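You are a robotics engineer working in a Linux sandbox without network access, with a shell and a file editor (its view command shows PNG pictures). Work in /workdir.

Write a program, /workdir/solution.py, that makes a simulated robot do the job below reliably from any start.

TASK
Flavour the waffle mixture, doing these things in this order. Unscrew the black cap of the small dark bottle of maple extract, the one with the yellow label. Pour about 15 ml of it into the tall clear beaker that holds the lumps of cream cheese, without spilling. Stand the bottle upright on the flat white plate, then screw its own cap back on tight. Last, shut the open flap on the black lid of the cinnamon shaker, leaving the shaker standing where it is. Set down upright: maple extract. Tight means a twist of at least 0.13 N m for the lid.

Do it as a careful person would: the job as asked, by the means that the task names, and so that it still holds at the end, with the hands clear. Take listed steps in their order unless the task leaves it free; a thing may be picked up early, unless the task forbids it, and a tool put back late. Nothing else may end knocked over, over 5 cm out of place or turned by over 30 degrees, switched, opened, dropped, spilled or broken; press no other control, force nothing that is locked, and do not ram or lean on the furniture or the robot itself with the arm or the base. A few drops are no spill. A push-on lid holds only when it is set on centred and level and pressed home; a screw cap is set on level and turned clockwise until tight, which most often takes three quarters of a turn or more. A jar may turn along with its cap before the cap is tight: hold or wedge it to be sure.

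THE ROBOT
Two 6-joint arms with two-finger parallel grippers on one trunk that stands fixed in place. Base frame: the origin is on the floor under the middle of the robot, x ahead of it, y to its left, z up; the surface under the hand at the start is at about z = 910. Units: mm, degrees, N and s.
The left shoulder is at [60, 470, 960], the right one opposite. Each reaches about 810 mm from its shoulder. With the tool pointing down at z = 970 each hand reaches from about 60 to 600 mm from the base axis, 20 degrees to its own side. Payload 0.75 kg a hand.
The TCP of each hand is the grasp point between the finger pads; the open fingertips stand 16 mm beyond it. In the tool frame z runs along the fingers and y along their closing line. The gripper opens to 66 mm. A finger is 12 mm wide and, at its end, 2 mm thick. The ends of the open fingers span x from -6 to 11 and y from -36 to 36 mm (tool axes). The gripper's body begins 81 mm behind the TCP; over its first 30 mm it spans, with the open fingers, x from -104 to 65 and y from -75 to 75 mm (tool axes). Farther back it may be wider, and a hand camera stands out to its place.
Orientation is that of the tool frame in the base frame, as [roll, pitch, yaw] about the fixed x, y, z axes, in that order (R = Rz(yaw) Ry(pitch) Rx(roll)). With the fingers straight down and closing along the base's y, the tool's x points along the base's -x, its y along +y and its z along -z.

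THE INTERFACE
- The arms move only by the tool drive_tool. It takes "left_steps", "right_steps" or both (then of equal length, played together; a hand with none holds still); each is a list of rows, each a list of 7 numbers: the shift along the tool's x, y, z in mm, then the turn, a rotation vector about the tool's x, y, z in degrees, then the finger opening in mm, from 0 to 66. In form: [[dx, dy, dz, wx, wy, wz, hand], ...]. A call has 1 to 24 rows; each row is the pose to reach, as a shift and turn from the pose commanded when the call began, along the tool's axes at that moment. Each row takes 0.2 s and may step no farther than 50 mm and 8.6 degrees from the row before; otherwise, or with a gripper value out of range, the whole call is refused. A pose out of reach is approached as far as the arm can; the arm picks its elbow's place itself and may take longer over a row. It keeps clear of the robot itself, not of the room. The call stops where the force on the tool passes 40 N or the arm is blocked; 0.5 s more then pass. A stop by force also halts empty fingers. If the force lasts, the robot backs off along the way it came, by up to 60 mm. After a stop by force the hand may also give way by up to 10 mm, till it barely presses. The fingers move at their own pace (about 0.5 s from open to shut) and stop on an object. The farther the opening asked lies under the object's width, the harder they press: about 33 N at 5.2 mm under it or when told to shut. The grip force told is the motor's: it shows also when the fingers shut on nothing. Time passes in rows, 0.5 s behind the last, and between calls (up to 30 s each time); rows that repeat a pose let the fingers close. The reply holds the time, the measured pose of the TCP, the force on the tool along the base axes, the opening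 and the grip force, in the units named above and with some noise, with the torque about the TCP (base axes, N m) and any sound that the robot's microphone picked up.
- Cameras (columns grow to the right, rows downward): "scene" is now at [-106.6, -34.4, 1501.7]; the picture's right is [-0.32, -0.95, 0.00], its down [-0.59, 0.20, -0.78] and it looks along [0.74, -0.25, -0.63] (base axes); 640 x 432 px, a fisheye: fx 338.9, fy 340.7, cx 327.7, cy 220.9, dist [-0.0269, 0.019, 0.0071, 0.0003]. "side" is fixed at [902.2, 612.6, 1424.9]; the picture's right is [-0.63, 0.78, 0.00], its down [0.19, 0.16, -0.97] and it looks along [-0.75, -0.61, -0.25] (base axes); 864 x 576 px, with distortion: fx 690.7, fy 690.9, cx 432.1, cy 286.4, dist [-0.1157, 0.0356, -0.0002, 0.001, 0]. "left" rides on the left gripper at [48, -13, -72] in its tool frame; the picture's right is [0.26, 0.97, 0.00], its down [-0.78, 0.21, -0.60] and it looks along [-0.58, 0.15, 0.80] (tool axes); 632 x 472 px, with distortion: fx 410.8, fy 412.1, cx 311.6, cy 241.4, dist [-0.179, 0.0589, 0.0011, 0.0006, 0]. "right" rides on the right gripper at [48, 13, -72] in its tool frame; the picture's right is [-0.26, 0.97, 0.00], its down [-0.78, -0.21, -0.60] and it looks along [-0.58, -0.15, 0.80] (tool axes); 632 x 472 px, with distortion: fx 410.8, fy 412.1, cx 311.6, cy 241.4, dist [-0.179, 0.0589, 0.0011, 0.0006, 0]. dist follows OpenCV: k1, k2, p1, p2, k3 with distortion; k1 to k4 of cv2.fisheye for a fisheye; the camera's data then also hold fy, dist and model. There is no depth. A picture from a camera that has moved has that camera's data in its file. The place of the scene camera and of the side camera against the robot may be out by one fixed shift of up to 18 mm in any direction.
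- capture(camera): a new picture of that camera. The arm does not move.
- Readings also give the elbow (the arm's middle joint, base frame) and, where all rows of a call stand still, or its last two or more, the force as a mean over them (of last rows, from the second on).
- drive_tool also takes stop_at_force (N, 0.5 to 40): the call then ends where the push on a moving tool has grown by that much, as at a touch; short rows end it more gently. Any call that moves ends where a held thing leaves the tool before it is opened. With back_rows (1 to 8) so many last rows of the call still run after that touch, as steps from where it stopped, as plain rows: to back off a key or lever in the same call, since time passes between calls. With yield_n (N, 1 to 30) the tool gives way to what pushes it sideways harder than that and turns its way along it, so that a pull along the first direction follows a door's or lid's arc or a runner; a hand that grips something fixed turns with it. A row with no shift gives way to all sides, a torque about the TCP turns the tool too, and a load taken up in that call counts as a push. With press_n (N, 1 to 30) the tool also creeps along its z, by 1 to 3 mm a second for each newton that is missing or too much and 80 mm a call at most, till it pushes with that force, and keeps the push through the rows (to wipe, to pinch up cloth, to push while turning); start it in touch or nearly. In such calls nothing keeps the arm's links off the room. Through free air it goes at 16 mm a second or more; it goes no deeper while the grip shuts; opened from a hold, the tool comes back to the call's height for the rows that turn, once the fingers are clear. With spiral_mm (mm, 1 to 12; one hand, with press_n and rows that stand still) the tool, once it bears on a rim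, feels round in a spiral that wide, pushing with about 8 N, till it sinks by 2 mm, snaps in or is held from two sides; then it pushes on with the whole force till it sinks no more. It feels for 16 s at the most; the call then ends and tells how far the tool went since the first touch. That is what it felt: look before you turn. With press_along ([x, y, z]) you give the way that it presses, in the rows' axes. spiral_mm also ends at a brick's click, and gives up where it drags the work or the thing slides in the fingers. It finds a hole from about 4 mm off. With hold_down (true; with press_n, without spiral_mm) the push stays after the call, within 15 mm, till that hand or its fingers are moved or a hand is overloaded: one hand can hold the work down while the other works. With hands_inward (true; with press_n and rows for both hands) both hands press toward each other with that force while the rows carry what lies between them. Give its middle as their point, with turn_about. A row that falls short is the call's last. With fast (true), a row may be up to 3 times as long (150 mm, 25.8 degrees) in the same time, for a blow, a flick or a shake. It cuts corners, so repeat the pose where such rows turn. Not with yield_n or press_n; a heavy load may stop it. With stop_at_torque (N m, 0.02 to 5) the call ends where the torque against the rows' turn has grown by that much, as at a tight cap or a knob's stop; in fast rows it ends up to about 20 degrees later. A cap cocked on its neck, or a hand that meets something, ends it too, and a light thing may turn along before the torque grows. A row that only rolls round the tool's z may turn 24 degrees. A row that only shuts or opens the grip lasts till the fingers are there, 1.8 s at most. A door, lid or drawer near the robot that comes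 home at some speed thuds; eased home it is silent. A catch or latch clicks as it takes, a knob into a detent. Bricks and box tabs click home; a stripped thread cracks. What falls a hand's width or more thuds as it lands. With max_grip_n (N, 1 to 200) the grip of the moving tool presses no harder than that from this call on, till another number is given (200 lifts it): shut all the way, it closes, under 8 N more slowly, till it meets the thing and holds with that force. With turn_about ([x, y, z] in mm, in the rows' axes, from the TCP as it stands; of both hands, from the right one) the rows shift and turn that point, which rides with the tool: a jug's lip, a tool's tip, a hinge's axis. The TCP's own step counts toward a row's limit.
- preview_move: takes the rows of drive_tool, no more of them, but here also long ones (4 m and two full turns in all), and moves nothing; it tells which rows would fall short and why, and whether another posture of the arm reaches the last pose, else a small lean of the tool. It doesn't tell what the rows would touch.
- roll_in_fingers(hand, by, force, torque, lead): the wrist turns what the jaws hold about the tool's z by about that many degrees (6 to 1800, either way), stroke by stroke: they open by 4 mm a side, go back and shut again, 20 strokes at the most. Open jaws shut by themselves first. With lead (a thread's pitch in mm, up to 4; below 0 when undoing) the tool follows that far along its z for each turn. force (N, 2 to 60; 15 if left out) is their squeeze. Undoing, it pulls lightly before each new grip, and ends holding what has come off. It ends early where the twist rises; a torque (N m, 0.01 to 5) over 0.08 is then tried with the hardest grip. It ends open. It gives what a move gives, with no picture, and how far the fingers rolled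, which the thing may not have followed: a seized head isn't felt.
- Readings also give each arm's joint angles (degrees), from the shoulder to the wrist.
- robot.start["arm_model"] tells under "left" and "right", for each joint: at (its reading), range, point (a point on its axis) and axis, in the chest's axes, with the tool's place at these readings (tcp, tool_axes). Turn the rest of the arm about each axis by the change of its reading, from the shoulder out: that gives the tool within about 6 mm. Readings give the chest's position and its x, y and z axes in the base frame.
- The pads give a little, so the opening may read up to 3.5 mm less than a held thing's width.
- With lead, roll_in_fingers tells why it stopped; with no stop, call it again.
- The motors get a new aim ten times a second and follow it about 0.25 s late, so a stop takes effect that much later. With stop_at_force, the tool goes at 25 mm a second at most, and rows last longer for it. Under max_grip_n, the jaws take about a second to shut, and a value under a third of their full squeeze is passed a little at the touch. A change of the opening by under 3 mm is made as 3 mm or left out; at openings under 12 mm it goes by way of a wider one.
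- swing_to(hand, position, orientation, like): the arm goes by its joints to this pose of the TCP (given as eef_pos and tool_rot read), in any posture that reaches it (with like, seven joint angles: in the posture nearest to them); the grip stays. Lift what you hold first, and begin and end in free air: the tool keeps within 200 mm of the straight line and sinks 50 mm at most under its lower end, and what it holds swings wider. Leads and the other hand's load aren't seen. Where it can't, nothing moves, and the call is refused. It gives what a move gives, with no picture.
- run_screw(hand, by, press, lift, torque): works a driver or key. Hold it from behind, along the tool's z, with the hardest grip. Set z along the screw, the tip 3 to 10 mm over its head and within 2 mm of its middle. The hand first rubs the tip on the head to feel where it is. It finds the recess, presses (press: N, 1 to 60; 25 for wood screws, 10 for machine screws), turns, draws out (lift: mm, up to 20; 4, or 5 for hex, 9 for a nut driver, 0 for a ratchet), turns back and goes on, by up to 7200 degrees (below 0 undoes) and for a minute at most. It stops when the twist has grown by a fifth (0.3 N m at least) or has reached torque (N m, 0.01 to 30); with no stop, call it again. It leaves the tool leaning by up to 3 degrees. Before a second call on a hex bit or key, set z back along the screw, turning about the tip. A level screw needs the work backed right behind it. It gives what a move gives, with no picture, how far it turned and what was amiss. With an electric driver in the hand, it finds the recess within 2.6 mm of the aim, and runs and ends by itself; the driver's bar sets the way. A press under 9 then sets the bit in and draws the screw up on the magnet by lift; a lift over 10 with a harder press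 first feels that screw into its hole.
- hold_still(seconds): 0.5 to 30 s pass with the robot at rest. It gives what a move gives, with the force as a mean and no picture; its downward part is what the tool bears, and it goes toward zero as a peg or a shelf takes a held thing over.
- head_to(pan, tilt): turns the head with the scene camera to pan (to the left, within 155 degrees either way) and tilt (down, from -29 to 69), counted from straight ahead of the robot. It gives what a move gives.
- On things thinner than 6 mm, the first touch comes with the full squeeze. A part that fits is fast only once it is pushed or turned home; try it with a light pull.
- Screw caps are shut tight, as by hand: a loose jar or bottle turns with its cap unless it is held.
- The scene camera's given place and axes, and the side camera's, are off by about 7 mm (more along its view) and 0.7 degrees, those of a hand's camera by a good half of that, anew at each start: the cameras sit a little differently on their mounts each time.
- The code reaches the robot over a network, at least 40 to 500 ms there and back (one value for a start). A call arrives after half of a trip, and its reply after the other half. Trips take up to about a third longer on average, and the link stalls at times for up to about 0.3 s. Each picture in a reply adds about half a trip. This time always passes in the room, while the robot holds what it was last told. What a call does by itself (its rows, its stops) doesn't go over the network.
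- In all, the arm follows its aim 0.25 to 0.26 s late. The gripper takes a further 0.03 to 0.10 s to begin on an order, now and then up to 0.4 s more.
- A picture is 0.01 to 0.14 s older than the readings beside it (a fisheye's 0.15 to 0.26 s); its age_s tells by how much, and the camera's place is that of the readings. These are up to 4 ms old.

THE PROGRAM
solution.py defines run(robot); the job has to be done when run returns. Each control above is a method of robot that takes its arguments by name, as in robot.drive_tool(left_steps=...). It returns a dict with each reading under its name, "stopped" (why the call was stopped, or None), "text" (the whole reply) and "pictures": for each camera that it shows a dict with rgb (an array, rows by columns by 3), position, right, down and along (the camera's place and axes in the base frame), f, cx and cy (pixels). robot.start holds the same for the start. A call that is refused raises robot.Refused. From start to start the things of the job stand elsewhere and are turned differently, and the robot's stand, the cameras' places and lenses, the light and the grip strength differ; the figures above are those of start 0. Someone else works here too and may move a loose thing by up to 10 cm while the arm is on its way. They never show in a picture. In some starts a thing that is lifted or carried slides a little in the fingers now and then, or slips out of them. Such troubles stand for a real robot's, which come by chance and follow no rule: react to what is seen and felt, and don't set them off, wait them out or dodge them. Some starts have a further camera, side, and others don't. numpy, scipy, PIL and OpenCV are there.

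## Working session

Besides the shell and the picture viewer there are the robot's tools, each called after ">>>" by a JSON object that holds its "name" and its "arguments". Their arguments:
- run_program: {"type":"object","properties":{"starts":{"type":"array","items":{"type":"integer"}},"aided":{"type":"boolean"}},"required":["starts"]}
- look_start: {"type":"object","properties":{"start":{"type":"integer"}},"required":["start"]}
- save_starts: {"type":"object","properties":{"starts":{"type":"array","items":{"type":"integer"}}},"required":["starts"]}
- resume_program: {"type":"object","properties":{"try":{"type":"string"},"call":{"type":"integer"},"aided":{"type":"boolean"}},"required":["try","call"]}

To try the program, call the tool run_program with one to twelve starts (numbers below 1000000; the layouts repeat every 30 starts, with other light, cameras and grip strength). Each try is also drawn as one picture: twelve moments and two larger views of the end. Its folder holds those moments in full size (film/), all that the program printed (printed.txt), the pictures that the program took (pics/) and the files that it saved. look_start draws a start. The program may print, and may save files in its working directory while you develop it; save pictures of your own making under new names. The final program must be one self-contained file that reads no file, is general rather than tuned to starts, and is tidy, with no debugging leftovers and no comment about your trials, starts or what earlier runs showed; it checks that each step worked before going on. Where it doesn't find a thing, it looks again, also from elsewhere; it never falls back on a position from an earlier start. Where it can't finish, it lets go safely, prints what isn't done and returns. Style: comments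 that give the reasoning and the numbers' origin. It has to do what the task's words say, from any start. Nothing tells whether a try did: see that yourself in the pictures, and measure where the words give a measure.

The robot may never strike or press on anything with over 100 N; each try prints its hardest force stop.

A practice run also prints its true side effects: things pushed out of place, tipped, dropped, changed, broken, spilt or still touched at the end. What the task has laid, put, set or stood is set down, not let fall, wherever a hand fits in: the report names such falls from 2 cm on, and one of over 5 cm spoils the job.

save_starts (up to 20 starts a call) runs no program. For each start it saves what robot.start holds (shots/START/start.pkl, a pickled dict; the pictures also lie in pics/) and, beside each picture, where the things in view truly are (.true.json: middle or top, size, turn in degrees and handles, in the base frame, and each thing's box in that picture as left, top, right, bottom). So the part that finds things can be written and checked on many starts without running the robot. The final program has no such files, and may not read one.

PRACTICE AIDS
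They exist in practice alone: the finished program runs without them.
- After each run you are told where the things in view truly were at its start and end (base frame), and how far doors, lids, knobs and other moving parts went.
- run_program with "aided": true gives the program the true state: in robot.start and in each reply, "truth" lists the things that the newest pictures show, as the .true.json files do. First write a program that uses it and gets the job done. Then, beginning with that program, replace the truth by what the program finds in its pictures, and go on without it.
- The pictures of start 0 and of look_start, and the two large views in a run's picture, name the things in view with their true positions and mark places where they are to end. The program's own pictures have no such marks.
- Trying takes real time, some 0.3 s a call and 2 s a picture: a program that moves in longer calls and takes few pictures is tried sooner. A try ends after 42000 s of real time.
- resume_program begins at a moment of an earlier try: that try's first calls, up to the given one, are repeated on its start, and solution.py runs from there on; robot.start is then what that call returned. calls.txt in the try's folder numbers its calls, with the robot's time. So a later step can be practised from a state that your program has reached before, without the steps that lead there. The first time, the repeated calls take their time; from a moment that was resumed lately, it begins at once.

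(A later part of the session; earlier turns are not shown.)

```bash
cd /workdir; cat src/c_arm.py src/d_job.py
```

```text
# -------------------------------------------------------------------------------------- arms

JOINTS = [0, 1, 3, 4, 5, 6]  # of the seven readings, the third is a joint that these arms lack
OPEN = 66.0
# Spheres (x, y, z, radius) in tool axes round the given gripper body, its camera and the wrist.
HAND = [(0, -52, -101, 25), (0, 52, -101, 25), (0, 0, -105, 30), (-42, 0, -108, 30),
        (-76, 0, -108, 32), (50, 0, -92, 30), (0, 0, -145, 45), (0, 0, -195, 45)]


class Link:
    """The robot, with its newest readings kept at hand."""

    def __init__(self, robot):
        self.robot, self.last, self.heard = robot, robot.start, set()

    def call(self, name, **arguments):
        reply = getattr(self.robot, name)(**arguments)
        if "clock" in reply:
            self.last = reply
        for line in reply["text"].splitlines():
            if line.startswith("heard"):
                self.heard.update(sound for sound in ("click", "thud") if sound in line)
        return reply

    def look(self, camera):
        return View(self.call("capture", camera=camera)["pictures"][camera])


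class Arm:
    """One arm. It is commanded in its joints, through rows that follow the joints' path, so that
    the wrist's roll and the elbow never take a surprising way round."""

    def __init__(self, link, side):
        self.link, self.side = link, side
        model = link.robot.start["arm_model"][side]
        chest = np.array(link.last["chest position"], float)
        chest_axes = np.array(link.last["chest axes"], float)
        self.zero = np.array(model["at"], float)[JOINTS]
        self.limits = np.array(model["range"], float)[JOINTS]
        self.pivots = chest + np.array(model["point"], float)[JOINTS] @ chest_axes
        self.hinges = unit(np.array(model["axis"], float)[JOINTS] @ chest_axes)
        self.tool = (chest + np.array(model["tcp"], float) @ chest_axes,
                     Rotation.from_matrix((np.array(model["tool_axes"], float) @ chest_axes).T).as_matrix())
        self.shoulder = self.pivots[1]
        self.askew = np.zeros(6)  # how far each joint truly stands beyond its reading
        self.order = self.joints  # the joint angles last commanded
        # By how much the order has to lead each joint as its angle falls (row 0) or grows
        # (row 1). Only the shoulder, lifting the arm, sticks by much; the rest is learnt.
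        self.lead = np.array([[-0.2, -1.5, -0.3, 0, -0.2, 0], [0.2, 0, 0, 0, 0, 0]])
        self.opening = OPEN  # as last commanded
        camera = View(link.robot.start["pictures"][side])
        self.eye, self.eye_axes = (camera.eye - self.tcp) @ self.axes, camera.axes @ self.axes
        self.eye_trust = 0.5
        self.load = []  # spheres like HAND, round what the fingers hold

    def read(self, name):
        return self.link.last[f"{self.side}_{name}"]

    @property
    def joints(self):
        """The joint readings, sharpened by the tool's reading, which is the steadier."""
        axes = Rotation.from_euler("xyz", self.read("tool_rot"), degrees=True).as_matrix()
        rough = np.array(self.read("joint angles"))[JOINTS]
        return self.solve(np.array(self.read("eef_pos")), axes, rough, 4, 10)[0] + self.askew

    @property
    def tcp(self):
        return self.forward(self.joints)[0]

    @property
    def axes(self):
        return self.forward(self.joints)[1]

    @property
    def gap(self):
        return self.read("finger_gap")

    def azimuth(self, point):
        return bearing(point - self.shoulder)

    def look(self):
        """The camera is up to 10 mm off its given place. The open fingers, which it has in view,
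        tell by how much, as soon as they stand out against something pale."""
        view, tcp, axes = self.link.look(self.side), self.tcp, self.axes
        view.eye, view.axes = tcp + axes @ self.eye, self.eye_axes @ axes.T
        if self.gap > OPEN - 2 and self.eye_trust < 0.93:
            offset, score = view.finger_offset(tcp, axes, self.gap)
            if score > self.eye_trust:
                self.eye, self.eye_trust = self.eye - offset, score
                view.eye = tcp + axes @ self.eye
        view.hide_fingers(tcp, axes, self.gap)
        return view

    def in_hand(self, thing):
        return Found((thing.foot - self.tcp) @ self.axes, thing.axis @ self.axes, thing.score)

    def in_room(self, thing):
        return Found(self.tcp + self.axes @ thing.foot, self.axes @ thing.axis, thing.score)

    def plumb(self, standing):
        """What stands on the counter is upright, so its seeming lean is the wrist's unread one.
        Takes that into account from now on, and gives the thing's place anew."""
        seen, hinges = self.in_hand(standing), self.forward(self.joints)[3]
        change = np.zeros(6)
        change[3:5] = np.linalg.lstsq(hinges[3:5, :2].T, vector(between(standing.axis, UP))[:2], rcond=0.3)[0]
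        self.askew, self.order = self.askew + change, self.order + change
        return self.in_room(seen)

    def forward(self, joints):
        """The tool's place and axes, and each joint's pivot and hinge, for one posture or many."""
        steps = matrix((self.hinges * (joints - self.zero)[..., None]).reshape(-1, 3))
        steps = np.moveaxis(steps.reshape(joints.shape + (3, 3)), -3, 0)
        turn, shift, pivots, hinges = np.eye(3), 0.0, [], []
        for pivot, hinge, step in zip(self.pivots, self.hinges, steps):
            shift = shift + turn @ pivot
            turn = turn @ step
            pivots.append(shift + 0 * turn[..., 0])
            hinges.append(turn @ hinge)
            shift = shift - turn @ pivot
        return turn @ self.tool[0] + shift, turn @ self.tool[1], np.stack(pivots, -2), np.stack(hinges, -2)

    def solve(self, tcp, axes, joints, rounds=40, damping=4, lever=200, free=1):
        """Damped least squares from the given joints, of which only the free ones move.
        A radian of the tool's turn counts as lever mm; 200 is the hand's length."""
        for _ in range(rounds):
            place, turn, pivots, hinges = self.forward(joints)
            error = np.r_[tcp - place, lever * np.radians(vector(axes @ turn.T))]
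            if norm(error) < 0.02:
                break
            slopes = np.vstack([np.cross(hinges, place - pivots).T, lever * hinges.T]) * free
            step = np.degrees(slopes.T @ np.linalg.solve(slopes @ slopes.T + damping ** 2 * np.eye(6), error))
            joints = joints + step / max(1, np.abs(step).max() / 20)
        return joints, norm(error)

    def posture(self, tcp, axes, near=None):
        """Elbow-up joint angles for a pose, with the wrist nearest to near's; None if out of reach."""
        near = self.order if near is None else near
        wrist = tcp - 200 * axes[:, 2]
        turn = self.zero[0] + self.hinges[0, 2] * self.azimuth(wrist)
        joints, error = self.solve(tcp, axes, np.array([turn, 0, 95, 0, near[4], near[5]]))
        if abs(joints[5]) > 174:
            joints[5] -= math.copysign(360, joints[5])
        # The elbow is straight at 11 degrees; near that the arm cannot correct its sag.
        usable = (np.all((joints > self.limits[:, 0] + 1) & (joints < self.limits[:, 1] - 1))
                  and joints[2] > 24 and abs(joints[3]) < 80)
        return joints if error < 0.5 and usable else None

    def needed(self, tcp, axes, near=None):
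        joints = self.posture(tcp, axes, near)
        if joints is None:
            raise Trouble(f"the {self.side} hand cannot reach {np.round(tcp).tolist()}")
        return joints

    def clearance(self, joints, obstacles):
        """Least distance of forearm, hand and load from upright cylinders (x, y, radius, top)."""
        tcp, axes, pivots, _ = self.forward(np.atleast_2d(joints))
        fingers = [(2, side * (self.gap / 2 + 0.8 * radius - 4), z, radius) for side in (-1, 1)
                   for z, radius in ((8, 10), (-14, 14), (-40, 18), (-66, 22))]
        local = np.array(fingers + HAND + self.load, float)
        forearm = [pivots[:, [4]] + share * (pivots[:, [2]] - pivots[:, [4]]) for share in (0.2, 0.4, 0.6)]
        centres = np.concatenate([tcp[:, None] + local[:, :3] @ axes.transpose(0, 2, 1), *forearm], 1)
        obstacles = np.array(obstacles, float)
        aside = np.linalg.norm(centres[..., None, :2] - obstacles[:, :2], axis=-1) - obstacles[:, 2]
        above = centres[..., None, 2] - obstacles[:, 3]
        distance = np.where((aside > 0) & (above > 0), np.hypot(aside, above), np.maximum(aside, above))
        return (distance.min(-1) - np.r_[local[:, 3], 45, 45, 45]).min(-1)

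    def drive(self, *waypoints, speed=150.0, turn=40.0, rest=0, **options):
        """Command a path through joint waypoints; speed in mm/s, turn in degrees/s."""
        path = [self.order]
        for goal in waypoints:
            places, turns = self.forward(np.linspace(path[-1], goal, 9))[:2]
            seconds = 8 * max(np.linalg.norm(np.diff(places, axis=0), axis=1).max() / speed,
                              np.linalg.norm(vector(turns[:-1].transpose(0, 2, 1) @ turns[1:]), axis=1).max() / turn)
            path += list(np.linspace(path[-1], goal, max(1, math.ceil(seconds / 0.2)) + 1)[1:])
        path = np.array(path[1:] + [path[-1]] * rest)
        for first in range(0, len(path), 24):
            tcp, axes = self.forward(self.order - self.askew)[:2]
            places, turns = self.forward(path[first:first + 24] - self.askew)[:2]
            rows = np.column_stack([(places - tcp) @ axes, vector(axes.T @ turns), np.full(len(places), self.opening)])
            reply = self.link.call("drive_tool", **{f"{self.side}_steps": rows.tolist()}, **options)
            self.order = path[first:first + 24][-1]
            if self.fell_short(reply):
                return False
        return True

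    def fell_short(self, reply):
        if not reply["stopped"] and "out of reach" not in reply["text"]:
            return False
        self.order = self.joints
        if "left the tool" in reply["text"]:
            raise Slipped(f"the {self.side} hand has lost what it held")
        return True

    def move(self, *waypoints, **how):
        """Drive through free air, with the order leading each joint by what its friction needs."""
        now = self.joints
        change = waypoints[-1] - (now, *waypoints)[-2]
        way, moving = ((change > 0).astype(int), np.arange(6)), np.abs(change) > 0.02
        lead = np.where(moving, self.lead[way], self.order - now)
        if not self.drive(*(joints + lead for joints in waypoints), **how):
            raise Trouble(f"the {self.side} arm was stopped on its way")
        self.lead[way] += moving * np.clip(self.order - self.joints - self.lead[way], -0.6, 0.6)

    def swing(self, joints):
        """For moves that straighten the wrist on the way, where rows would stall."""
        tcp, axes = self.forward(joints - self.askew)[:2]
        reply = self.link.call("swing_to", hand=self.side, position=tcp.tolist(),
                               orientation=Rotation.from_matrix(axes).as_euler("xyz", degrees=True).tolist(),
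                               like=np.insert(joints - self.askew, 2, 0).tolist())
        self.order = np.array(joints)
        if self.fell_short(reply):
            raise Trouble(f"the {self.side} arm was stopped on its way")

    def go(self, tcp, axes, within=4.0, **how):
        """Along a straight line to a pose nearby, and on to within so many mm of it."""
        start, joints, goal = self.tcp, self.joints, self.needed(tcp, axes)
        shares = np.linspace(0, 1, 2 + int(norm(tcp - start) / 60))[1:]
        on_way = joints + shares[:, None] * (goal - joints)
        self.move(*(self.solve(start + share * (tcp - start), self.forward(guess)[1], guess)[0]
                    for share, guess in zip(shares, on_way)), **how)
        self.trim(tcp, axes, within)

    def trim(self, tcp, axes, within):
        """The shoulder sticks too much for small steps, so these are left to the other joints and
        the last millimetres to the wrist, at the cost of a slight lean."""
        for _ in range(5):
            miss = tcp - self.tcp
            if norm(miss[:2]) < within and abs(miss[2]) < max(within, 2):
                break
            if norm(miss) > 5:
                self.move(self.solve(tcp, axes, self.joints)[0])
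            else:
                arm = norm(miss[:2]) > 2.5 or abs(miss[2]) > max(within, 2)
                self.move(self.solve(tcp, axes, self.joints, 3, lever=40, free=[arm, 0, arm, 1, 1, 1])[0])

    def travel(self, goal, obstacles, speed=150.0):
        """To a posture, 35 mm clear of everything where the two ends leave that much: the places
        of things and the hand's own are each good to about 15 mm."""
        start = self.joints

        def judge(vias):
            points = np.array([start, *vias, goal])
            path = np.concatenate([np.linspace(a, b, 16) for a, b in zip(points, points[1:])])
            clear = self.clearance(path, obstacles)
            strides = np.linalg.norm(np.diff(self.forward(path)[0], axis=0), axis=1)
            lawful = np.all((vias > self.limits[:, 0] + 1) & (vias < self.limits[:, 1] - 1) & (vias[:, [2]] > 24))
            return strides @ (1 + np.maximum(35 - clear[1:], 0) ** 2 / 20) if lawful else np.inf, clear

        vias = np.linspace(start, goal, 4)[1:3]
        cost, clear = judge(vias)
        enough = min(35, clear[0], clear[-1])
        direct = clear.min() > enough - 1
        random = np.random.default_rng(0)
        for spread in [] if direct else np.geomspace(25, 2, 300):
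            # The wrist undoes what shoulder and elbow add to the pitch, so a load stays upright.
            a, b, c = random.normal(0, spread, (3, 2)) * (random.random(2) < 0.7)
            other = vias + np.column_stack([a, b, c, 0 * a, -b - c, 0 * a])
            if (verdict := judge(other))[0] < cost:
                vias, (cost, clear) = other, verdict
        if clear.min() < min(15, enough - 5):
            raise Trouble(f"the {self.side} hand finds no clear way")
        route = [goal] if direct else [*vias, goal]
        if all(start[4] * joints[4] > 0 for joints in route):
            self.move(*route, speed=speed)
        else:
            for joints in route:
                self.swing(joints)

    def shift(self, offset, roll=0.0, **how):
        """Change the order as it stands, with no regard to friction: for moves in contact."""
        tcp, axes = self.forward(self.order)[:2]
        return self.drive(self.solve(tcp + offset, axes, self.order)[0] + self.rolled(roll), **how)

    def rolled(self, angle):
        """The change of the joints that rolls the tool about its z."""
        return np.r_[np.zeros(5), angle * np.sign(self.hinges[5] @ self.tool[1][:, 2])]

    def roll_to(self, joint_angle):
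        self.drive(np.r_[self.order[:5], joint_angle], turn=110)

    def shoulder_step(self):
        """The change of the shoulder alone that lowers the hand by 1 mm. It moves on a slight arc,
< truncated lines 285-405 >
...re > least:
            self.seen[name] = at_height(found.foot, COUNTER)
        return found.score > least

    def survey(self, *needed):
        """Look for all things; for those needed, again with the head turned if they don't show."""
        view = self.link.look("scene")
        missing = [name for name in THINGS if not self.sight(view, name) and name in needed]
        for pan, tilt in ((0, 0), (20, 5), (-20, -8)) if missing else ():
            self.link.call("head_to", pan=HEAD[0] + pan, tilt=HEAD[1] + tilt)
            self.link.call("hold_still", seconds=0.5)
            other = self.link.look("scene")
            missing = [name for name in missing if not self.sight(other, name)]
        if missing:
            raise Trouble(f"cannot find the {missing[0]}")
        return view

    def tall_things(self):
        return [(*self.place("beaker")[:2], BEAKER_RADIUS, COUNTER + BEAKER_HEIGHT),
                (*self.place("shaker")[:2], SHAKER_RADIUS, COUNTER + SHAKER_HEIGHT + FLAP_LENGTH)]

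    def travel(self, arm, tcp, axes, near=None, also=(), **how):
        arm.travel(arm.needed(tcp, axes, near), [CLUTTER, *self.tall_things(), *also], **how)

    def go_home(self, arm, also=()):
        arm.travel(self.home[arm], [CLUTTER, *self.tall_things(), *also])

    def bare_spot(self, view):
        """The place in easy reach of the right hand with the most plain, pale counter round it.
        The spot chosen before stays while it has room for the open fingers."""
        x, y = np.meshgrid(np.arange(150, 700, 4.0), np.arange(-850, -50, 4.0))
        grid = np.stack([x, y, np.full_like(x, COUNTER)], -1)
        light = np.nan_to_num(view.at(view.light, grid - self.bias))
        plain = (light > 0.5) & (cv2.morphologyEx(light, cv2.MORPH_GRADIENT, np.ones((3, 3))) < 0.07)
        room = 4 * cv2.distanceTransform(np.pad(plain, 1).astype(np.uint8), cv2.DIST_L2, 5)[1:-1, 1:-1]
        # The rolling gripper sweeps 128 mm; it has to miss the beaker and a bottle on the plate.
        for name, berth in (("plate", 130), ("beaker", 170), ("shaker", 140)):
            room = np.minimum(room, np.linalg.norm(grid - self.place(name), axis=-1) - berth)
        if self.spot is None or room.flat[np.argmin(np.linalg.norm(grid - self.spot, axis=-1))] < 35:
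            reach = np.linalg.norm((grid - self.right.shoulder)[..., :2], axis=-1)
            remote = np.abs(reach - 380) + 0.3 * np.linalg.norm(grid - self.place("plate"), axis=-1)
            worth = np.where((reach > 320) & (reach < 485), np.minimum(room, 80) - 0.05 * remote, 0)
            if worth.max() < 20:
                raise Trouble("no bare place on the counter")
            self.spot = grid.reshape(-1, 3)[np.argmax(worth)]
        return self.spot

    # ---- the bottle in the right hand

    def down(self, point, roll=0.0):
        return aim(self.right.azimuth(point), 90, roll)

    def grasp_poses(self, foot, way):
        """For a way (pitch, swerve, roll, grip): the tool's axes, and two places to look from, on
        the camera's side, the grasp, and the lift, which draws in from the end of the reach. The
        middle of the pads, 8 mm beyond the TCP, meets the same height at any pitch."""
        pitch, swerve, roll, grip = way
        axes, inward = aim(self.right.azimuth(foot) + swerve, pitch, roll), flat(self.right.shoulder - foot)
        grasp = foot + UP * (grip - 8) - 8 * axes[:, 2]
        lifted = grasp + UP * (CARRY - COUNTER) + unit(inward) * np.clip(norm(inward) - 470, 0, 30)
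        return axes, [grasp + axes @ [30, 0, -95], grasp + axes @ [10, 0, -45], grasp, lifted]

    def choose_grasp(self, foot, before):
        """Straight down and by the body if it can be; else pitched, turned or by the cap, as little
        as reach and room ask. Each drawback counts as so many mm of room."""
        arm, options = self.right, []
        # Set down any flatter than this, the body grip would straighten the wrist.
        ways = [(pitch, swerve, 0, grip) for grip, flattest in ((CARRY_GRIP, 50), (TOP_GRIP, 40))
                for pitch in (75, 62, flattest) for swerve in range(-60, 61, 15)]
        for way in [(90, 0, roll, grip) for grip in (CARRY_GRIP, TOP_GRIP) for roll in range(-135, 136, 45)] + ways:
            pitch, swerve, roll, grip = way
            worth = 4 * (way == before) - (90 - pitch) / 5 - abs(swerve) / 15 - abs(roll) / 45 - 15 * (grip == TOP_GRIP)
            if options and worth + 35 < max(options)[0]:
                continue
            axes, places = self.grasp_poses(foot, way)
            postures = [arm.posture(tcp, axes, self.home[arm]) for tcp in places]
            if all(joints is not None and joints[2] > 36 and joints[4] > 15 for joints in postures):
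                room = arm.clearance(np.array(postures), self.tall_things()).min()
                options.append((worth + min(room, 35), room, way))
        _, room, way = max(options, default=(0, 0, None))
        if room < 5:
            raise Trouble("no room or reach to take the bottle")
        return way

    def close_in(self):
        """Bring the open fingers round the bottle, looking before each step. Gives the bottle and
        the way to take it, or None if it is lost."""
        arm, foot = self.right, self.place("bottle")
        way = self.choose_grasp(foot, None)
        for _ in range(5):
            axes, places = self.grasp_poses(foot, way)
            self.travel(arm, places[0], axes, self.home[arm], capped_at(foot))
            before = self.seen["bottle"], foot, way
            in_sight = self.sight(self.link.look("scene"), "bottle")
            if norm(self.seen["bottle"] - before[0]) > 15:
                foot = self.place("bottle")
                way = self.choose_grasp(foot, way)
                continue
            found = arm.look().find(CAPPED, foot, 50, rise=20)
            if found.score < 0.15:
                return None
            found = arm.plumb(found)
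            foot = at_height(found.foot, COUNTER)
            if not in_sight and norm(foot - before[1]) > 20:  # it may have been moved behind the hand
                self.go_home(arm, capped_at(foot))
                self.survey("bottle")
            self.bias = foot - self.seen["bottle"]  # the cameras' difference holds for all things
            way = self.choose_grasp(foot, way)
            if norm(foot - before[1]) < 15 and way == before[2]:
                break
        else:
            return None
        for step, within in ((1, 3), (2, 1.5), (2, 1.5)):
            axes, places = self.grasp_poses(found.foot, way)
            if norm(places[step] - arm.tcp) < 2.5:
                break
            arm.go(places[step], axes, within, speed=80)
            found = arm.look().find(CAPPED, found.foot, 12)
            if found.score < 0.15:
                return None
            found = arm.plumb(found)
        if norm(flat(found.foot - self.place("bottle"))) < 20:
            self.bias = flat(found.foot - self.seen["bottle"])
        return found, way

    def see_bottle(self, shape, bottle, standing):
        """The bottle between the open right fingers, within 20 mm of where it is thought to be."""
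        for _ in range(2):
            found = self.right.look().find(shape, bottle.foot, 20, bottle.axis, lean=5, rise=18)
            if found.score > 0.2:
                return self.right.plumb(found) if standing else found
        raise Trouble("the bottle is not between the right hand's fingers")

    def centre_on(self, shape, bottle, grip, standing=False):
        """Bring the TCP onto the bottle's axis, so far over its foot, and the tool in line with it."""
        arm = self.right
        for moves_left in (3, 2, 1, 0):
            bottle = self.see_bottle(shape, bottle, standing)
            seen = arm.in_hand(bottle)
            miss = seen.point(grip)
            if not moves_left or (norm(miss[:2]) < 1.7 and abs(miss[2]) < 2.5 and norm(seen.axis[:2]) < 0.035):
                return bottle
            arm.descend(bottle.point(grip), between(arm.axes[:, 2], -bottle.axis) @ arm.axes, within=1.2, speed=40)

    def pick_bottle(self):
        """Gives the way that the bottle was taken, or None if it is not safely in the fingers."""
        arm = self.right
        self.survey("bottle")
        if not (choice := self.close_in()):
            return None
        found, way = choice
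        axes, (_, _, grasp, lifted) = self.grasp_poses(found.foot, way)
        width = CAP_WIDTH if way[3] == TOP_GRIP else 2 * BOTTLE_RADIUS
        arm.set_fingers(0)
        arm.check_hold(width)
        self.hang(found)
        arm.go(arm.tcp + 20 * UP + 5 * unit(flat(found.foot - self.place("beaker"))), axes, within=10, speed=50)
        arm.go(lifted, axes, within=10, speed=80)
        if arm.holds(width) and self.look_at_load() < 6:
            return way
        if arm.gap > CAP_WIDTH / 2:  # it hangs too low to be carried, so it goes back
            arm.go(grasp + 65 * UP, axes, speed=80)
            arm.lower(80)
        return None

    def look_at_load(self):
        """Notes how the bottle hangs in the right hand now, and tells how far it has slid."""
        believed = self.right.in_room(self.hanging)
        seen = self.right.look().find(LABELLED, believed.point(-10), 10, believed.axis, lean=4, rise=20)
        if seen.score < 0.3:
            return 0.0
        self.hang(seen)
        return (believed.foot - seen.foot) @ believed.axis

    def start_over(self):
        """Open the right hand and take it out of the scene camera's way."""
        arm = self.right
        arm.set_fingers(OPEN)
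        if (low := COUNTER + CAPPED_HEIGHT + 40 - arm.tcp[2]) > 0:
            self.withdraw(np.clip(low, 45, 90))
        self.go_home(arm)

    def hang(self, bottle):
        self.hanging = self.right.in_hand(bottle)
        self.right.load = [(*self.hanging.point(height), 24) for height in (18, 48)]

    def hang_cap(self, below):
        self.hanging, self.right.load = Found(below * UP, -UP, 1.0), [(0, 0, 8, 14)]

    def set_down(self, spot, look_again):
        """Stand what the right hand holds on a spot, which look_again() tells anew from above it."""
        arm = self.right

        def pose(height):
            axes = self.down(spot) @ between(self.hanging.axis, -UP)
            return spot + UP * height - axes @ self.hanging.foot, axes

        for _ in range(4):
            height = next((h for h in range(90, 40, -10) if arm.posture(*pose(h)) is not None), 40)
            self.travel(arm, *pose(height), speed=120)
            spot, before = look_again(), spot
            if norm(spot - before) < 30:
                break
        else:
            raise Trouble("the place to set down on keeps changing")
        # The hand is truly up to 12 mm lower than it reads, and the load may have slid down.
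        arm.go(*pose(28), speed=80)
        if not arm.lower(48):
            raise Trouble("found no ground to set down on")
        stood = arm.in_room(self.hanging).foot
        arm.set_fingers(OPEN)
        return stood

    def set_aside(self):
        return self.set_down(self.spot, lambda: self.bare_spot(self.survey()))

    def withdraw(self, distance):
        self.right.go(self.right.tcp - distance * self.right.axes[:, 2], self.right.axes, within=10, speed=80)

    def fetch_bottle(self):
        """The left hand can take the bottle only if the right one holds its body from straight
        above. A bottle that allows no such grip is first moved to a better place."""
        self.link.call("head_to", pan=HEAD[0], tilt=HEAD[1])
        self.link.call("hold_still", seconds=0.5)
        self.bare_spot(self.survey(*THINGS))
        for _ in range(10):
            try:
                way = self.pick_bottle()
                if not way:
                    self.start_over()
                elif way[0] < 90 or way[3] != CARRY_GRIP:
                    self.set_aside()
                    self.withdraw(95)
                else:
                    self.travel(self.right, STATION + CARRY_GRIP * UP, self.down(STATION, CROSSED), speed=120)
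                    return self.look_at_load()
            except Slipped:
                self.start_over()
        raise Trouble("cannot get hold of the bottle")

    # ---- two hands at the station

    def hand_to_left(self):
        left, right = self.left, self.right
        bottle = right.in_room(self.hanging)
        axes = aim(left.azimuth(STATION), 0)
        # The wrist bends up for a level hand so near the shoulder. The arm turns first, folded.
        ready = left.needed(bottle.point(BODY_GRIP) - 100 * axes[:, 2], axes, WRIST_UP)
        left.travel(np.r_[ready[0], self.home[left][1:]], [CLUTTER, *self.tall_things()])
        left.swing(ready)
        for back, reach in ((50, 50), (0, 12), (0, 8)):
            bottle = left.look().find(LABELLED, bottle.foot, reach, bottle.axis, lean=4, rise=reach)
            if bottle.score < 0.2:
                raise Trouble("the left hand cannot see the bottle")
            level = between(UP, bottle.axis) @ axes
            left.go(bottle.point(BODY_GRIP) - back * level[:, 2], level, within=4 if back else 2, speed=80)
        left.set_fingers(0)
        if not left.holds(2 * BOTTLE_RADIUS):
            raise Trouble("the left hand has missed the bottle")
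        self.held = Found(np.array([BODY_GRIP, 0, 0]), np.array([-1.0, 0, 0]), 1.0)
        left.load = [(-height, 0, 0, 22) for height in (-4, 23, 50)]

    def unscrew(self):
        left, right = self.left, self.right
        bottle = right.in_room(self.hanging)
        right.set_fingers(OPEN)
        right.go(bottle.point(TOP_GRIP + 8), right.axes, speed=80)
        right.roll_to(WOUND)
        self.centre_on(CAPPED, bottle, TOP_GRIP)  # a grip off the roll's axis would wrench the bottle
        right.set_fingers(0)
        for _ in range(4):
            right.shift(2 * UP, UNWOUND - right.order[5], turn=50)
            self.station = {arm: arm.joints for arm in (left, right)}
            # A cap that is off lets the hands part; one still on its thread takes the bottle along.
            apart, order = right.tcp[2] - left.tcp[2], right.order
            right.go(right.tcp + 22 * UP, right.axes, within=30, speed=30)
            if right.tcp[2] - left.tcp[2] > apart + 13 and right.holds(CAP_WIDTH):
                self.hang_cap(16)
                return left.check_hold(2 * BOTTLE_RADIUS)
            right.drive(order, speed=30)
            right.set_fingers(CAP_WIDTH + 15)
            right.roll_to(WOUND)
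            right.set_fingers(0)
        raise Trouble("the cap does not come off")

    def park_cap(self):
        self.right.go(self.right.tcp + 30 * UP, self.right.axes, within=10)
        self.cap = at_height(self.set_aside(), COUNTER)
        self.withdraw(90)

    def open_bottle(self):
        self.fetch_bottle()
        self.hand_to_left()
        self.unscrew()
        self.park_cap()
```

```bash
cd /workdir; sed -n 280,342p src/c_arm.py; sed -n 1,70p src/d_job.py
```

```text
    def roll_to(self, joint_angle):
        self.drive(np.r_[self.order[:5], joint_angle], turn=110)

    def shoulder_step(self):
        """The change of the shoulder alone that lowers the hand by 1 mm. It moves on a slight arc,
        but without the sideways scatter of the other joints' friction."""
        return np.array([0, math.degrees(1 / norm(flat(self.tcp - self.shoulder))), 0, 0, 0, 0])

    def on_arc(self, joints, height):
        """The pose, so much higher, from which the shoulder alone brings the hand to a posture."""
        return self.forward(joints - height * self.shoulder_step())[:2]

    def descend(self, tcp, axes, within, **how):
        """Like go, but true in height too, where trimming up and down overshoots by 4 mm."""
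        self.go(*self.on_arc(self.needed(tcp, axes), 5), within, **how)
        self.sink_to(tcp[2] - 0.5)

    def sink_to(self, height):
        for _ in range(8):
            if self.tcp[2] < height + 1.5:
                break
            self.drive(self.order + min(self.tcp[2] - height, 6) * self.shoulder_step())

    def lower(self, most, by_shoulder=False):
        """Go on downward till something bears the hand, which then stays put and falls behind its
        order. 5 mm behind are about 6 N, and more than a free joint's scatter."""
        tcp, axes = self.forward(self.order)[:2]
        step = self.shoulder_step() if by_shoulder else self.solve(tcp - UP, axes, self.order)[0] - self.order
        height, ordered, sunk = self.tcp[2], 0, [0]
        for count in range(int(most / 3) + 12):
            stuck = sunk[-1] < 1 and count < 5  # up to 15 mm of order go into breaking the shoulder free
            self.drive(self.order + 3 * step)
            sunk.append(height - self.tcp[2])
            ordered = sunk[-1] if stuck else ordered + 3
            if ordered - sunk[-1] > 5 and sunk[-1] - sunk[-3] < 1.5:
                self.drive(self.order - min(ordered - sunk[-1] - 2, 6) * step)
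                return True
            if sunk[-1] > most:
                break
        return False

    def bear_down(self, force, roll=0.0):
        """One step toward pushing straight down with this force. Ordering a lower place would also
        push sideways, so each joint is wound up by its own share. They take about 4 N m to the
        degree; counting 6 keeps the steps from overshooting."""
        tcp, _, pivots, hinges = self.forward(self.joints)
        levers = np.cross(hinges, tcp - pivots) @ -UP / 1000
        missing = np.clip(force - self.read("force")[2], -12, 9)
        return self.drive(self.order + missing * levers / 6 + self.rolled(roll))

    def set_fingers(self, opening):
        self.opening = opening
        self.drive(self.order, rest=2)
        if opening:
            self.load = []

    def holds(self, width):
        """The pads give, and the fingers bend round what lies deep between them."""
        return 0.78 * width < self.gap < width + 2

    def check_hold(self, width):
        if not self.holds(width):
            raise Slipped(f"the {self.side} hand has lost what it held")

# --------------------------------------------------------------------------------------- job

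# Each thing with the least score that it has in the scene camera's pictures.
THINGS = {"bottle": (CAPPED, 0.35), "beaker": (BEAKER, 0.35), "plate": (PLATE, 0.45), "shaker": (SHAKER, 0.45)}
HEAD = (-8.0, 47.0)  # pan and tilt that take in all that the arms can reach
CAP_WIDTH = 23.0
# The right TCP over the bottle's foot: to hold the cap as deep as the shoulder lets the fingertips
# go, and to carry the bottle by its body, where it can slide by 25 mm and still be held.
TOP_GRIP, CARRY_GRIP = 90.0, 45.0
BODY_GRIP = 22.0  # the same for the left hand, whose body then stays under the right one's
# The bottle's foot where the hands meet: between the shoulders and short of the counter, where
# nothing can be in the way.
STATION = np.array([110.0, -40.0, 995.0])
CARRY = 1000.0  # the height at which its foot clears what lies on the counter
# What lies about on the counter, as one vast cylinder: its side is the nearest that the edge comes.
CLUTTER = (9200.0, 0.0, 9000.0, COUNTER + 55)
WOUND, UNWOUND = 165.0, -165.0  # the right wrist's roll at either end of a stroke
CROSSED = 90.0  # and the roll, either way, at which the hands' fingers pass between each other
WRIST_DOWN, WRIST_UP = np.array([0, 0, 0, 0, 45, 0]), np.array([0, 0, 0, 0, -45, 0])
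# The left TCP from the rim's middle while it pours. The mouth, 69 mm from the TCP, is then 15 mm
# short of the middle, as the stream curves onward, and the bottle stays 12 mm over the rim.
POUR_SIDE, POUR_HEIGHT, HOVER = 84.0, 42.0, 75.0
CAP_GRIP = 19.0  # TCP over the counter to pick the cap up, which leaves 3 mm under the fingertips
PRESS = 32.0  # as hard as the stop at 40 N allows, with the joints' friction in the reading
FINGERTIP = np.array([1.0, 0.0, 16.0])
READY_ROLL = 35.0  # with the hand's pitch a tilt of 45 degrees; a full bottle runs from about 65


def capped_at(foot):
    """The standing bottle as an obstacle."""
    return [(*foot[:2], BOTTLE_RADIUS, foot[2] + CAPPED_HEIGHT)]


class Job:
    def __init__(self, robot):
        self.link = Link(robot)
        self.left, self.right = Arm(self.link, "left"), Arm(self.link, "right")
        self.home = {arm: arm.order for arm in (self.left, self.right)}
        self.seen = {}  # where the scene camera last saw each thing's foot
        self.bias = np.zeros(3)  # from there to where the right hand finds it
        self.spot = None  # a bare place on the counter
        self.hanging = self.held = None  # the load of the right and of the left hand, in its tool's axes
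        self.cap = self.stood = None  # where the cap and the open bottle were set down
        self.cap_error = 0.0  # by how much the camera misjudges the cap's depth in the fingers
        self.station = None  # both arms' joints as the cap came off

    # ---- finding things

    def place(self, name):
        return self.seen[name] + self.bias

    def sight(self, view, name):
        shape, least = THINGS[name]

        def allowed(feet):
            """Within the arms' reach; this leaves out the white bowl and the bottles by the wall."""
            by_right_hand = np.linalg.norm((feet - self.right.shoulder)[:, :2], axis=1) < 640
            ahead = np.linalg.norm(feet[:, :2], axis=1) < 760
            return (feet[:, 0] > 200) & (by_right_hand | (ahead & (name != "plate")))

        found = view.find(shape, [450, -180, COUNTER], 680, lean=0.5, rise=0, allowed=allowed)
        if found.score > least:
            self.seen[name] = at_height(found.foot, COUNTER)
        return found.score > least

    def survey(self, *needed):
        """Look for all things; for those needed, again with the head turned if they don't show."""
        view = self.link.look("scene")
        missing = [name for name in THINGS if not self.sight(view, name) and name in needed]
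```

```bash
cd /workdir; cat src/e_pour.py src/f_cap.py src/g_flap.py src/h_run.py
```

```text
    # ---- pouring

    def pour_pose(self, rim, height):
        """The left hand beside a rim, where rolling it tips the bottle's mouth over the opening."""
        left = self.left
        azimuth = left.azimuth(rim + POUR_SIDE * heading(left.azimuth(rim) + 90))
        beside = rim + POUR_SIDE * heading(azimuth + 90) - 6 * heading(azimuth)
        for pitch in (30, 25, 20):  # steeper keeps the gripper's body higher; flatter reaches farther
            if left.posture(beside + UP * HOVER + 30 * heading(azimuth), aim(azimuth, pitch), WRIST_DOWN) is not None:
                break
        return beside + UP * height, aim(azimuth, pitch)

    def line_up(self):
        """Bring the bottle over the rim. Each arm is up to 20 mm wrong about its own place, so the
        right hand's camera measures from bottle to beaker in one picture. Gives that camera's close
        view of the beaker's floor with the beaker, or None if the beaker is not where it was."""
        left, right = self.left, self.right
        self.survey("beaker")
        foot = self.place("beaker")
        tcp, axes = self.pour_pose(foot + UP * BEAKER_HEIGHT, HOVER)
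        self.travel(left, tcp, axes, WRIST_DOWN, speed=120)
        axes = axes @ matrix(UP * READY_ROLL)
        left.go(tcp, axes, within=10)
        self.survey()
        if norm(self.place("beaker") - foot) > 20:
            return None
        azimuth = right.azimuth(foot)
        # The camera sits to one side, so this much aside it has the beaker between the fingers.
        aside = 1.6 * right.eye[1] * heading(azimuth + 90)
        self.travel(right, at_height(foot - 200 * heading(azimuth) + aside, 1075), aim(azimuth, 48), self.home[right])
        for reach in (50, 15, 15, 15, 15, 15, 15):
            view, believed = right.look(), left.in_room(self.held)
            beaker = view.find(BEAKER, foot, reach, lean=2, rise=20)
            bottle = view.find(UNCAPPED, believed.foot, 50, believed.axis, lean=5, rise=35)
            if beaker.score < 0.4 or bottle.score < 0.35:
                return None
            foot = beaker.foot
            miss = self.pour_pose(beaker.point(BEAKER_HEIGHT), POUR_HEIGHT)[0] - bottle.point(BODY_GRIP)
            if norm(flat(miss)) < 6 and abs(miss[2]) < 4:
                break
            left.go(left.tcp + (flat(miss) if norm(flat(miss)) > 15 else miss), axes, within=2.5, speed=60)
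        else:
            return None
        right.go(at_height(foot - 155 * heading(azimuth) + aside, COUNTER + 65), aim(azimuth, 52), within=8)
        self.link.call("hold_still", seconds=1)  # later pictures are compared with this one
        view = right.look()
        beaker = view.find(BEAKER, foot, 15, lean=2, rise=15)
        return (view, beaker) if beaker.score > 0.4 and norm(flat(beaker.foot - foot)) < 12 else None

    def tilt(self):
        return math.degrees(math.acos(self.left.in_room(self.held).axis[2]))

    def tip(self, degrees):
        if not self.left.drive(self.left.order + self.left.rolled(degrees), turn=20, rest=2):
            raise Trouble("the left hand was stopped while it poured")

    def dose(self, view, beaker):
        """Tip the bottle bit by bit while the extract gathers under the cheese. How full the bottle
        is only decides when it begins to run. 15 ml stand 4 mm deep, too little to read against the
        cheese; but the pool closes over the floor, 66 mm wide, at about 13 ml, and a step gives 2."""
        wall = np.array([ring(34, height, range(-65, 66)) for height in np.arange(10, 34, 0.25)])
        wall = beaker.foot + wall @ view.frame(beaker.foot, beaker.axis)
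        empty = view.at(view.light, wall)
        in_sight = np.isfinite(empty).all(0)
        if in_sight.mean() < 0.5:
            raise Trouble("cannot see the beaker's floor")

        def dark_band():
            """All along the front wall, how many mm have turned dark."""
            now = self.right.look()
            return 0.25 * (now.at(now.light, wall) < 0.55 * empty).sum(0)[in_sight]

        self.tip(20)
        while (band := dark_band()).mean() < 0.3:
            if self.tilt() > 110:
                raise Trouble("nothing has reached the beaker")
            self.tip(3)
        onset = self.tilt()
        # The floor closes 6 to 9 degrees after the first drops; 12 would be 20 ml at the least.
        while np.percentile(band, 10) < 3 and self.tilt() < onset + 11:
            self.tip(2 if self.tilt() < onset + 3 and band.mean() < 2 else 1.2)
            band = dark_band()
        self.tip(1.2)
        return dark_band

    def pour(self):
        left, right = self.left, self.right
        left.go(left.tcp + 110 * UP, left.axes, within=10, speed=100)
        for _ in range(4):
            if sight := self.line_up():
                break
            left.go(at_height(left.tcp, COUNTER + BEAKER_HEIGHT + HOVER), left.axes, within=10, speed=60)
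            self.go_home(right)
        else:
            raise Trouble("cannot line the bottle up with the beaker")
        ready = left.order
        try:
            dark_band = self.dose(*sight)
            self.link.call("hold_still", seconds=0.5)
        finally:
            left.drive(ready)
            left.go(left.tcp + UP * (HOVER - POUR_HEIGHT), left.axes @ matrix(UP * -READY_ROLL), within=10, speed=60)
        if np.percentile(dark_band(), 25) < 3:
            raise Trouble("too little has reached the beaker")

    # ---- back to the right hand and onto the plate

    def hand_back(self):
        """Both arms return to the postures in which the cap came off, where the right hand has the
        neck between its open fingers and sees what is left to correct."""
        left, right = self.left, self.right
        self.go_home(right)
        tcp, axes = left.forward(self.station[left])[:2]
        self.travel(left, tcp + 110 * UP, axes, WRIST_UP, speed=120)
        left.go(tcp, axes, speed=80)
        left.check_hold(2 * BOTTLE_RADIUS)
        neck, down = right.forward(self.station[right])[:2]
        bottle = Found(neck - (TOP_GRIP + 4) * UP, UP, 1.0)  # an unscrewed cap stands 4 mm higher
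        self.travel(right, neck + 65 * UP, down, self.station[right], [(*neck[:2], 40, neck[2])])
        right.go(neck + 10 * UP, down, speed=60)
        for _ in range(3):
            bottle = self.centre_on(UNCAPPED, bottle, BOTTLE_HEIGHT + 6)
            right.roll_to(-CROSSED)
            right.go(bottle.point(CARRY_GRIP), right.axes, within=2, speed=50)
            right.set_fingers(0)
            if right.holds(2 * BOTTLE_RADIUS):
                self.hang(bottle)
                self.release_left()
                return self.look_at_load()
            right.set_fingers(OPEN)
            self.withdraw(BOTTLE_HEIGHT + 12 - CARRY_GRIP)
            right.roll_to(UNWOUND)
        raise Trouble("the right hand cannot take the bottle back")

    def release_left(self):
        left = self.left
        left.set_fingers(OPEN)
        left.go(left.tcp - 100 * left.axes[:, 2], left.axes, within=10, speed=80)
        left.swing(np.r_[left.joints[0], self.home[left][1:]])
        self.go_home(left)

    def plate_spot(self, foot):
        """The plate's middle; if that is at the end of the hand's reach, a nearer part of its floor."""
        inward = flat(self.right.shoulder - foot)
        return at_height(foot + unit(inward) * np.clip(norm(inward) - 490, 0, 25), COUNTER + PLATE_FLOOR)

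    def look_at_plate(self):
        self.survey("plate")
        foot = self.place("plate")
        if norm(flat(foot - self.right.tcp)) < 60:
            rim = self.right.look().find(PLATE_RIM, foot, 30, lean=1, rise=10)
            foot = rim.foot if rim.score > 0.35 else foot
        return self.plate_spot(foot)

    def stand_on_plate(self):
        self.hand_back()
        stood = self.set_down(self.plate_spot(self.place("plate")), self.look_at_plate)
        # With empty fingers the whole bottle shows: its height, and by its lean the wrist's own.
        self.right.go(stood + UP * (BOTTLE_HEIGHT + 12), self.right.axes, speed=80)
        self.right.roll_to(UNWOUND)
        self.stood = self.centre_on(UNCAPPED, Found(stood, UP, 1.0), BOTTLE_HEIGHT + 6, standing=True).foot
        self.withdraw(45)

    # ---- the cap goes back on

    def seek(self, name, shape, near, height, roll, **doubt):
        """Find a thing from above with the right hand's camera, all round if it has been moved."""
        arm = self.right
        for reach, turn in ((25, roll), (130, 0), (130, 120), (130, -120)):
            axes = self.down(near, turn)
            rise = next((h for h in range(60, 0, -10) if reach > 25
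                         and arm.posture(near + UP * (height + h), axes) is not None), 0)
            self.travel(arm, near + UP * (height + rise), axes, also=capped_at(self.stood), speed=120)
            found = arm.look().find(shape, near, reach, **doubt)
            if found.score > 0.2:
                return found
        raise Trouble(f"cannot find the {name} again")

    def cap_depth(self):
        """How far the held cap's rim seems to be beyond the TCP. The line of sight to its top is
        surer than the distance, so it is cut with the tool's axis."""
        arm = self.right
        cap = arm.in_room(self.hanging)
        cap = arm.in_hand(arm.look().find(CAP_TOP, cap.foot - 4 * UP, 3, cap.axis, lean=2, rise=10))
        if cap.score < 0.25:
            return self.hanging.foot[2] + self.cap_error
        sight = cap.point(CAP_HEIGHT) - arm.eye
        return arm.eye[2] - sight[2] * (arm.eye[:2] @ sight[:2]) / (sight[:2] @ sight[:2]) + CAP_HEIGHT

    def pick_cap(self):
        """Two grips, a quarter turn apart, slide the cap onto the axis that the wrist rolls about."""
        arm = self.right
        for _ in range(4):
            cap = self.seek("cap", CAP, self.cap, 90, 0, lean=2, rise=12)
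            self.cap = at_height(cap.foot, self.cap[2])
            if norm(flat(cap.foot - arm.tcp)) > 25:
                continue
            axes = self.down(cap.foot)
            arm.go(cap.foot + 45 * UP, axes, within=2, speed=80)
            cap = arm.look().find(CAP, cap.foot, 10, lean=1, rise=6)
            if cap.score < 0.3:
                continue
            arm.descend(cap.foot + UP * CAP_GRIP, axes, within=1.5, speed=40)
            arm.set_fingers(0)
            if arm.holds(CAP_WIDTH):
                arm.set_fingers(CAP_WIDTH + 10)
                arm.roll_to(arm.order[5] - 90)
                arm.set_fingers(0)
            if arm.holds(CAP_WIDTH):
                self.hang_cap(arm.tcp[2] - cap.foot[2])
                self.cap_error = self.cap_depth() - self.hanging.foot[2]
                arm.go(arm.tcp + 20 * UP, arm.axes, within=10, speed=50)
                arm.go(arm.tcp + 50 * UP, arm.axes, within=10, speed=80)
                return arm.check_hold(CAP_WIDTH)
            arm.set_fingers(OPEN)
        raise Trouble("cannot pick the cap up")

    def find_mouth(self):
        """With the cap hovering over it, and the wrist rolled as it will be to set the cap on, since
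        the hand sags toward its heavy side. The cap hides the neck, so the bottle's height and lean
        are taken as known. Also notes whether the cap has slid in the fingers."""
        arm, height = self.right, BOTTLE_HEIGHT + CAP_HEIGHT + 25
        for _ in range(5):
            bottle = self.seek("bottle", UNCAPPED, self.stood, height, UNWOUND, lean=0.1, rise=0.2)
            self.stood = at_height(bottle.foot, self.stood[2])
            if norm(flat(bottle.foot - arm.tcp)) < 6:
                break
        arm.check_hold(CAP_WIDTH)
        self.hang_cap(self.cap_depth() - self.cap_error)
        return self.stood + BOTTLE_HEIGHT * UP

    def set_cap_on(self):
        """The cap has little over a millimetre of play. Where it lands on the lip, it is lifted and
        tried beside; it is on when it has sunk over the neck, which it does by 12 mm."""
        arm = self.right
        # A honeycomb of places from the middle outward, and farther along the camera's line of sight.
        nudges = np.array(sorted(([1.9 * (i + j / 2), 1.65 * j, 0] for i in range(-3, 4) for j in range(-2, 3)),
                                 key=lambda nudge: math.hypot(0.7 * nudge[0], nudge[1])))
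        for count in (7, 15, 15, 15):
            mouth = self.find_mouth()
            axes, depth = self.down(mouth, UNWOUND), self.hanging.foot[2]
            for nudge in nudges[:count] @ axes.T:
                landing = arm.needed(mouth + nudge + depth * UP, axes)
                arm.go(*arm.on_arc(landing, 16), within=3, speed=40)
                arm.sink_to(mouth[2] + depth + 6)
                over = max(arm.tcp[2] - depth - mouth[2], 4)
                arm.trim(*arm.on_arc(landing, over), 0.6)
                arm.lower(over + 16, by_shoulder=True)
                if mouth[2] + depth - arm.tcp[2] > 6:
                    return arm.set_fingers(OPEN)
            arm.go(*arm.on_arc(landing, 25), within=5, speed=40)
        raise Trouble("the cap does not go onto the neck")

    def screw_stroke(self, force):
        """Turn clockwise while pressing down, then let go. Tells whether the twist was 0.15 N m or
        more over 160 degrees; a cap that still runs on its thread takes 0.05 at most."""
        arm = self.right
        resting, twists, tight = arm.order, [], False
        for _ in range(4):
            arm.bear_down(force)
        while arm.order[5] < WOUND - 1 and not tight:
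            if arm.bear_down(force, min(40, WOUND - arm.order[5])):
                twists.append(arm.read("wrist_torque")[2])
            tight = len(twists) > 3 and np.mean(twists[-4:]) > 0.15
        arm.drive(np.r_[resting[:5], arm.joints[5]], speed=40)
        arm.set_fingers(OPEN)
        return tight

    def screw_tight(self):
        """The left hand seldom reaches the plate. Pressed onto it with 30 N, the bottle slips only
        at about 0.2 N m, so a cap that takes it along is tight. The first stroke is a light one."""
        arm = self.right
        for force in (12, PRESS, PRESS, PRESS, PRESS):
            arm.roll_to(UNWOUND)
            self.stood = self.centre_on(CAPPED, Found(self.stood, UP, 1.0), TOP_GRIP, standing=True).foot
            arm.set_fingers(0)
            if self.screw_stroke(force) and force == PRESS:
                return
        raise Trouble("the cap does not tighten")

    def fetch_cap(self):
        for _ in range(3):
            try:
                self.pick_cap()
                return self.set_cap_on()
            except Slipped:  # it will lie under the place where the hand stopped
                self.cap = at_height(self.right.tcp, COUNTER)
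                self.right.set_fingers(OPEN)
        raise Trouble("the cap keeps slipping from the fingers")

    def cap_bottle(self):
        self.fetch_cap()
        self.screw_tight()
        self.withdraw(45)
        self.see_bottle(CAPPED, Found(self.stood, UP, 1.0), standing=True)
        self.go_home(self.right, capped_at(self.stood))

    # ---- the shaker

    def look_at_lid(self):
        """The lid's middle, the way to its open half, and the tool's axes. Pitched, and rolled to
        have its camera on top, the hand looks straight down and reaches farthest."""
        arm = self.left
        for _ in range(4):
            self.survey("shaker")
            lid = self.place("shaker") + UP * SHAKER_HEIGHT
            azimuth = arm.azimuth(lid)
            axes = next((axes for axes in (aim(azimuth, pitch, -165) for pitch in (55, 45))
                         if arm.posture(lid + 90 * UP + 50 * heading(azimuth), axes) is not None), aim(azimuth, 35, -165))
            for height, reach in ((90, 60), (55, 15)):
                self.travel(arm, lid + height * UP - axes @ FINGERTIP, axes, self.home[arm])
                view = arm.look()
                found = view.find(LID, lid, reach, lean=2, rise=reach / 3 + 5)
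                lid = found.foot
                if found.score < 0.3:
                    break
            else:
                # The open half is a brown sieve; the rest is black.
                angles = np.arange(0, 360, 10)
                r, g, _ = view.at(view.rgb, lid + np.array([ring(radius, -2, angles) for radius in range(10, 25, 2)])).T
                brown = np.nan_to_num(r - g).mean(1) @ [heading(angle) for angle in angles]
                return lid, unit(brown), axes
            self.go_home(arm)
        raise Trouble("the left hand cannot see the shaker")

    def shut_flap(self):
        """The flap is hinged across the lid's middle. The shut fingers come down behind it, fold it
        over and press near its edge, which is still over the shaker's foot, till it clicks."""
        arm = self.left
        for edge in (19, 22, 16):
            lid, forward, axes = self.look_at_lid()
            arm.set_fingers(0)
            for ahead, height in ((-25, 50), (-25, 24), (edge, 22)):
                arm.go(lid + ahead * forward + UP * height - axes @ FINGERTIP, axes, within=2.5, speed=50)
            self.link.heard.clear()
            arm.lower(32)
            for force in (10, 18, 26, 32, 36, 40, 44):
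                if "click" in self.link.heard or not arm.bear_down(force):
                    break
            arm.go(lid + edge * forward + UP * 60 - axes @ FINGERTIP, axes, within=10, speed=60)
            arm.set_fingers(OPEN)
            if "click" in self.link.heard:
                return self.go_home(arm)
        raise Trouble("the flap does not click shut")

    # ---- giving up

    def let_go(self):
        """Set down on the bare spot whatever is held, and take both hands clear."""
        left, right = self.left, self.right
        if left.joints[4] < 0 and self.station is None:  # at the station, with the cap still on
            right.set_fingers(0)
            self.release_left()
        for last_load in (False, True):
            if right.load and right.gap > CAP_WIDTH / 2:
                self.set_aside()
            self.start_over()
            if last_load or not left.load or left.gap < CAP_WIDTH / 2:
                break
            self.hand_back()
        self.go_home(left)


def run(robot):
    job = Job(robot)
    steps = [("unscrew the cap", job.open_bottle), ("pour 15 ml into the beaker", job.pour),
             ("stand the bottle on the plate", job.stand_on_plate), ("screw the cap on tight", job.cap_bottle),
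             ("shut the shaker's flap", job.shut_flap)]
    for number, (name, step) in enumerate(steps):
        try:
            step()
        except (Trouble, robot.Refused) as trouble:
            print(f"Not done: {name}: {trouble}.")
            if step == job.pour:  # the bottle is best put away and shut all the same
                continue
            for name, _ in steps[number + 1:]:
                print(f"Not done: {name}.")
            try:
                job.let_go()
            except (Trouble, robot.Refused) as trouble:
                print(f"The hands stay as they are, rather than drop anything: {trouble}.")
            return
```

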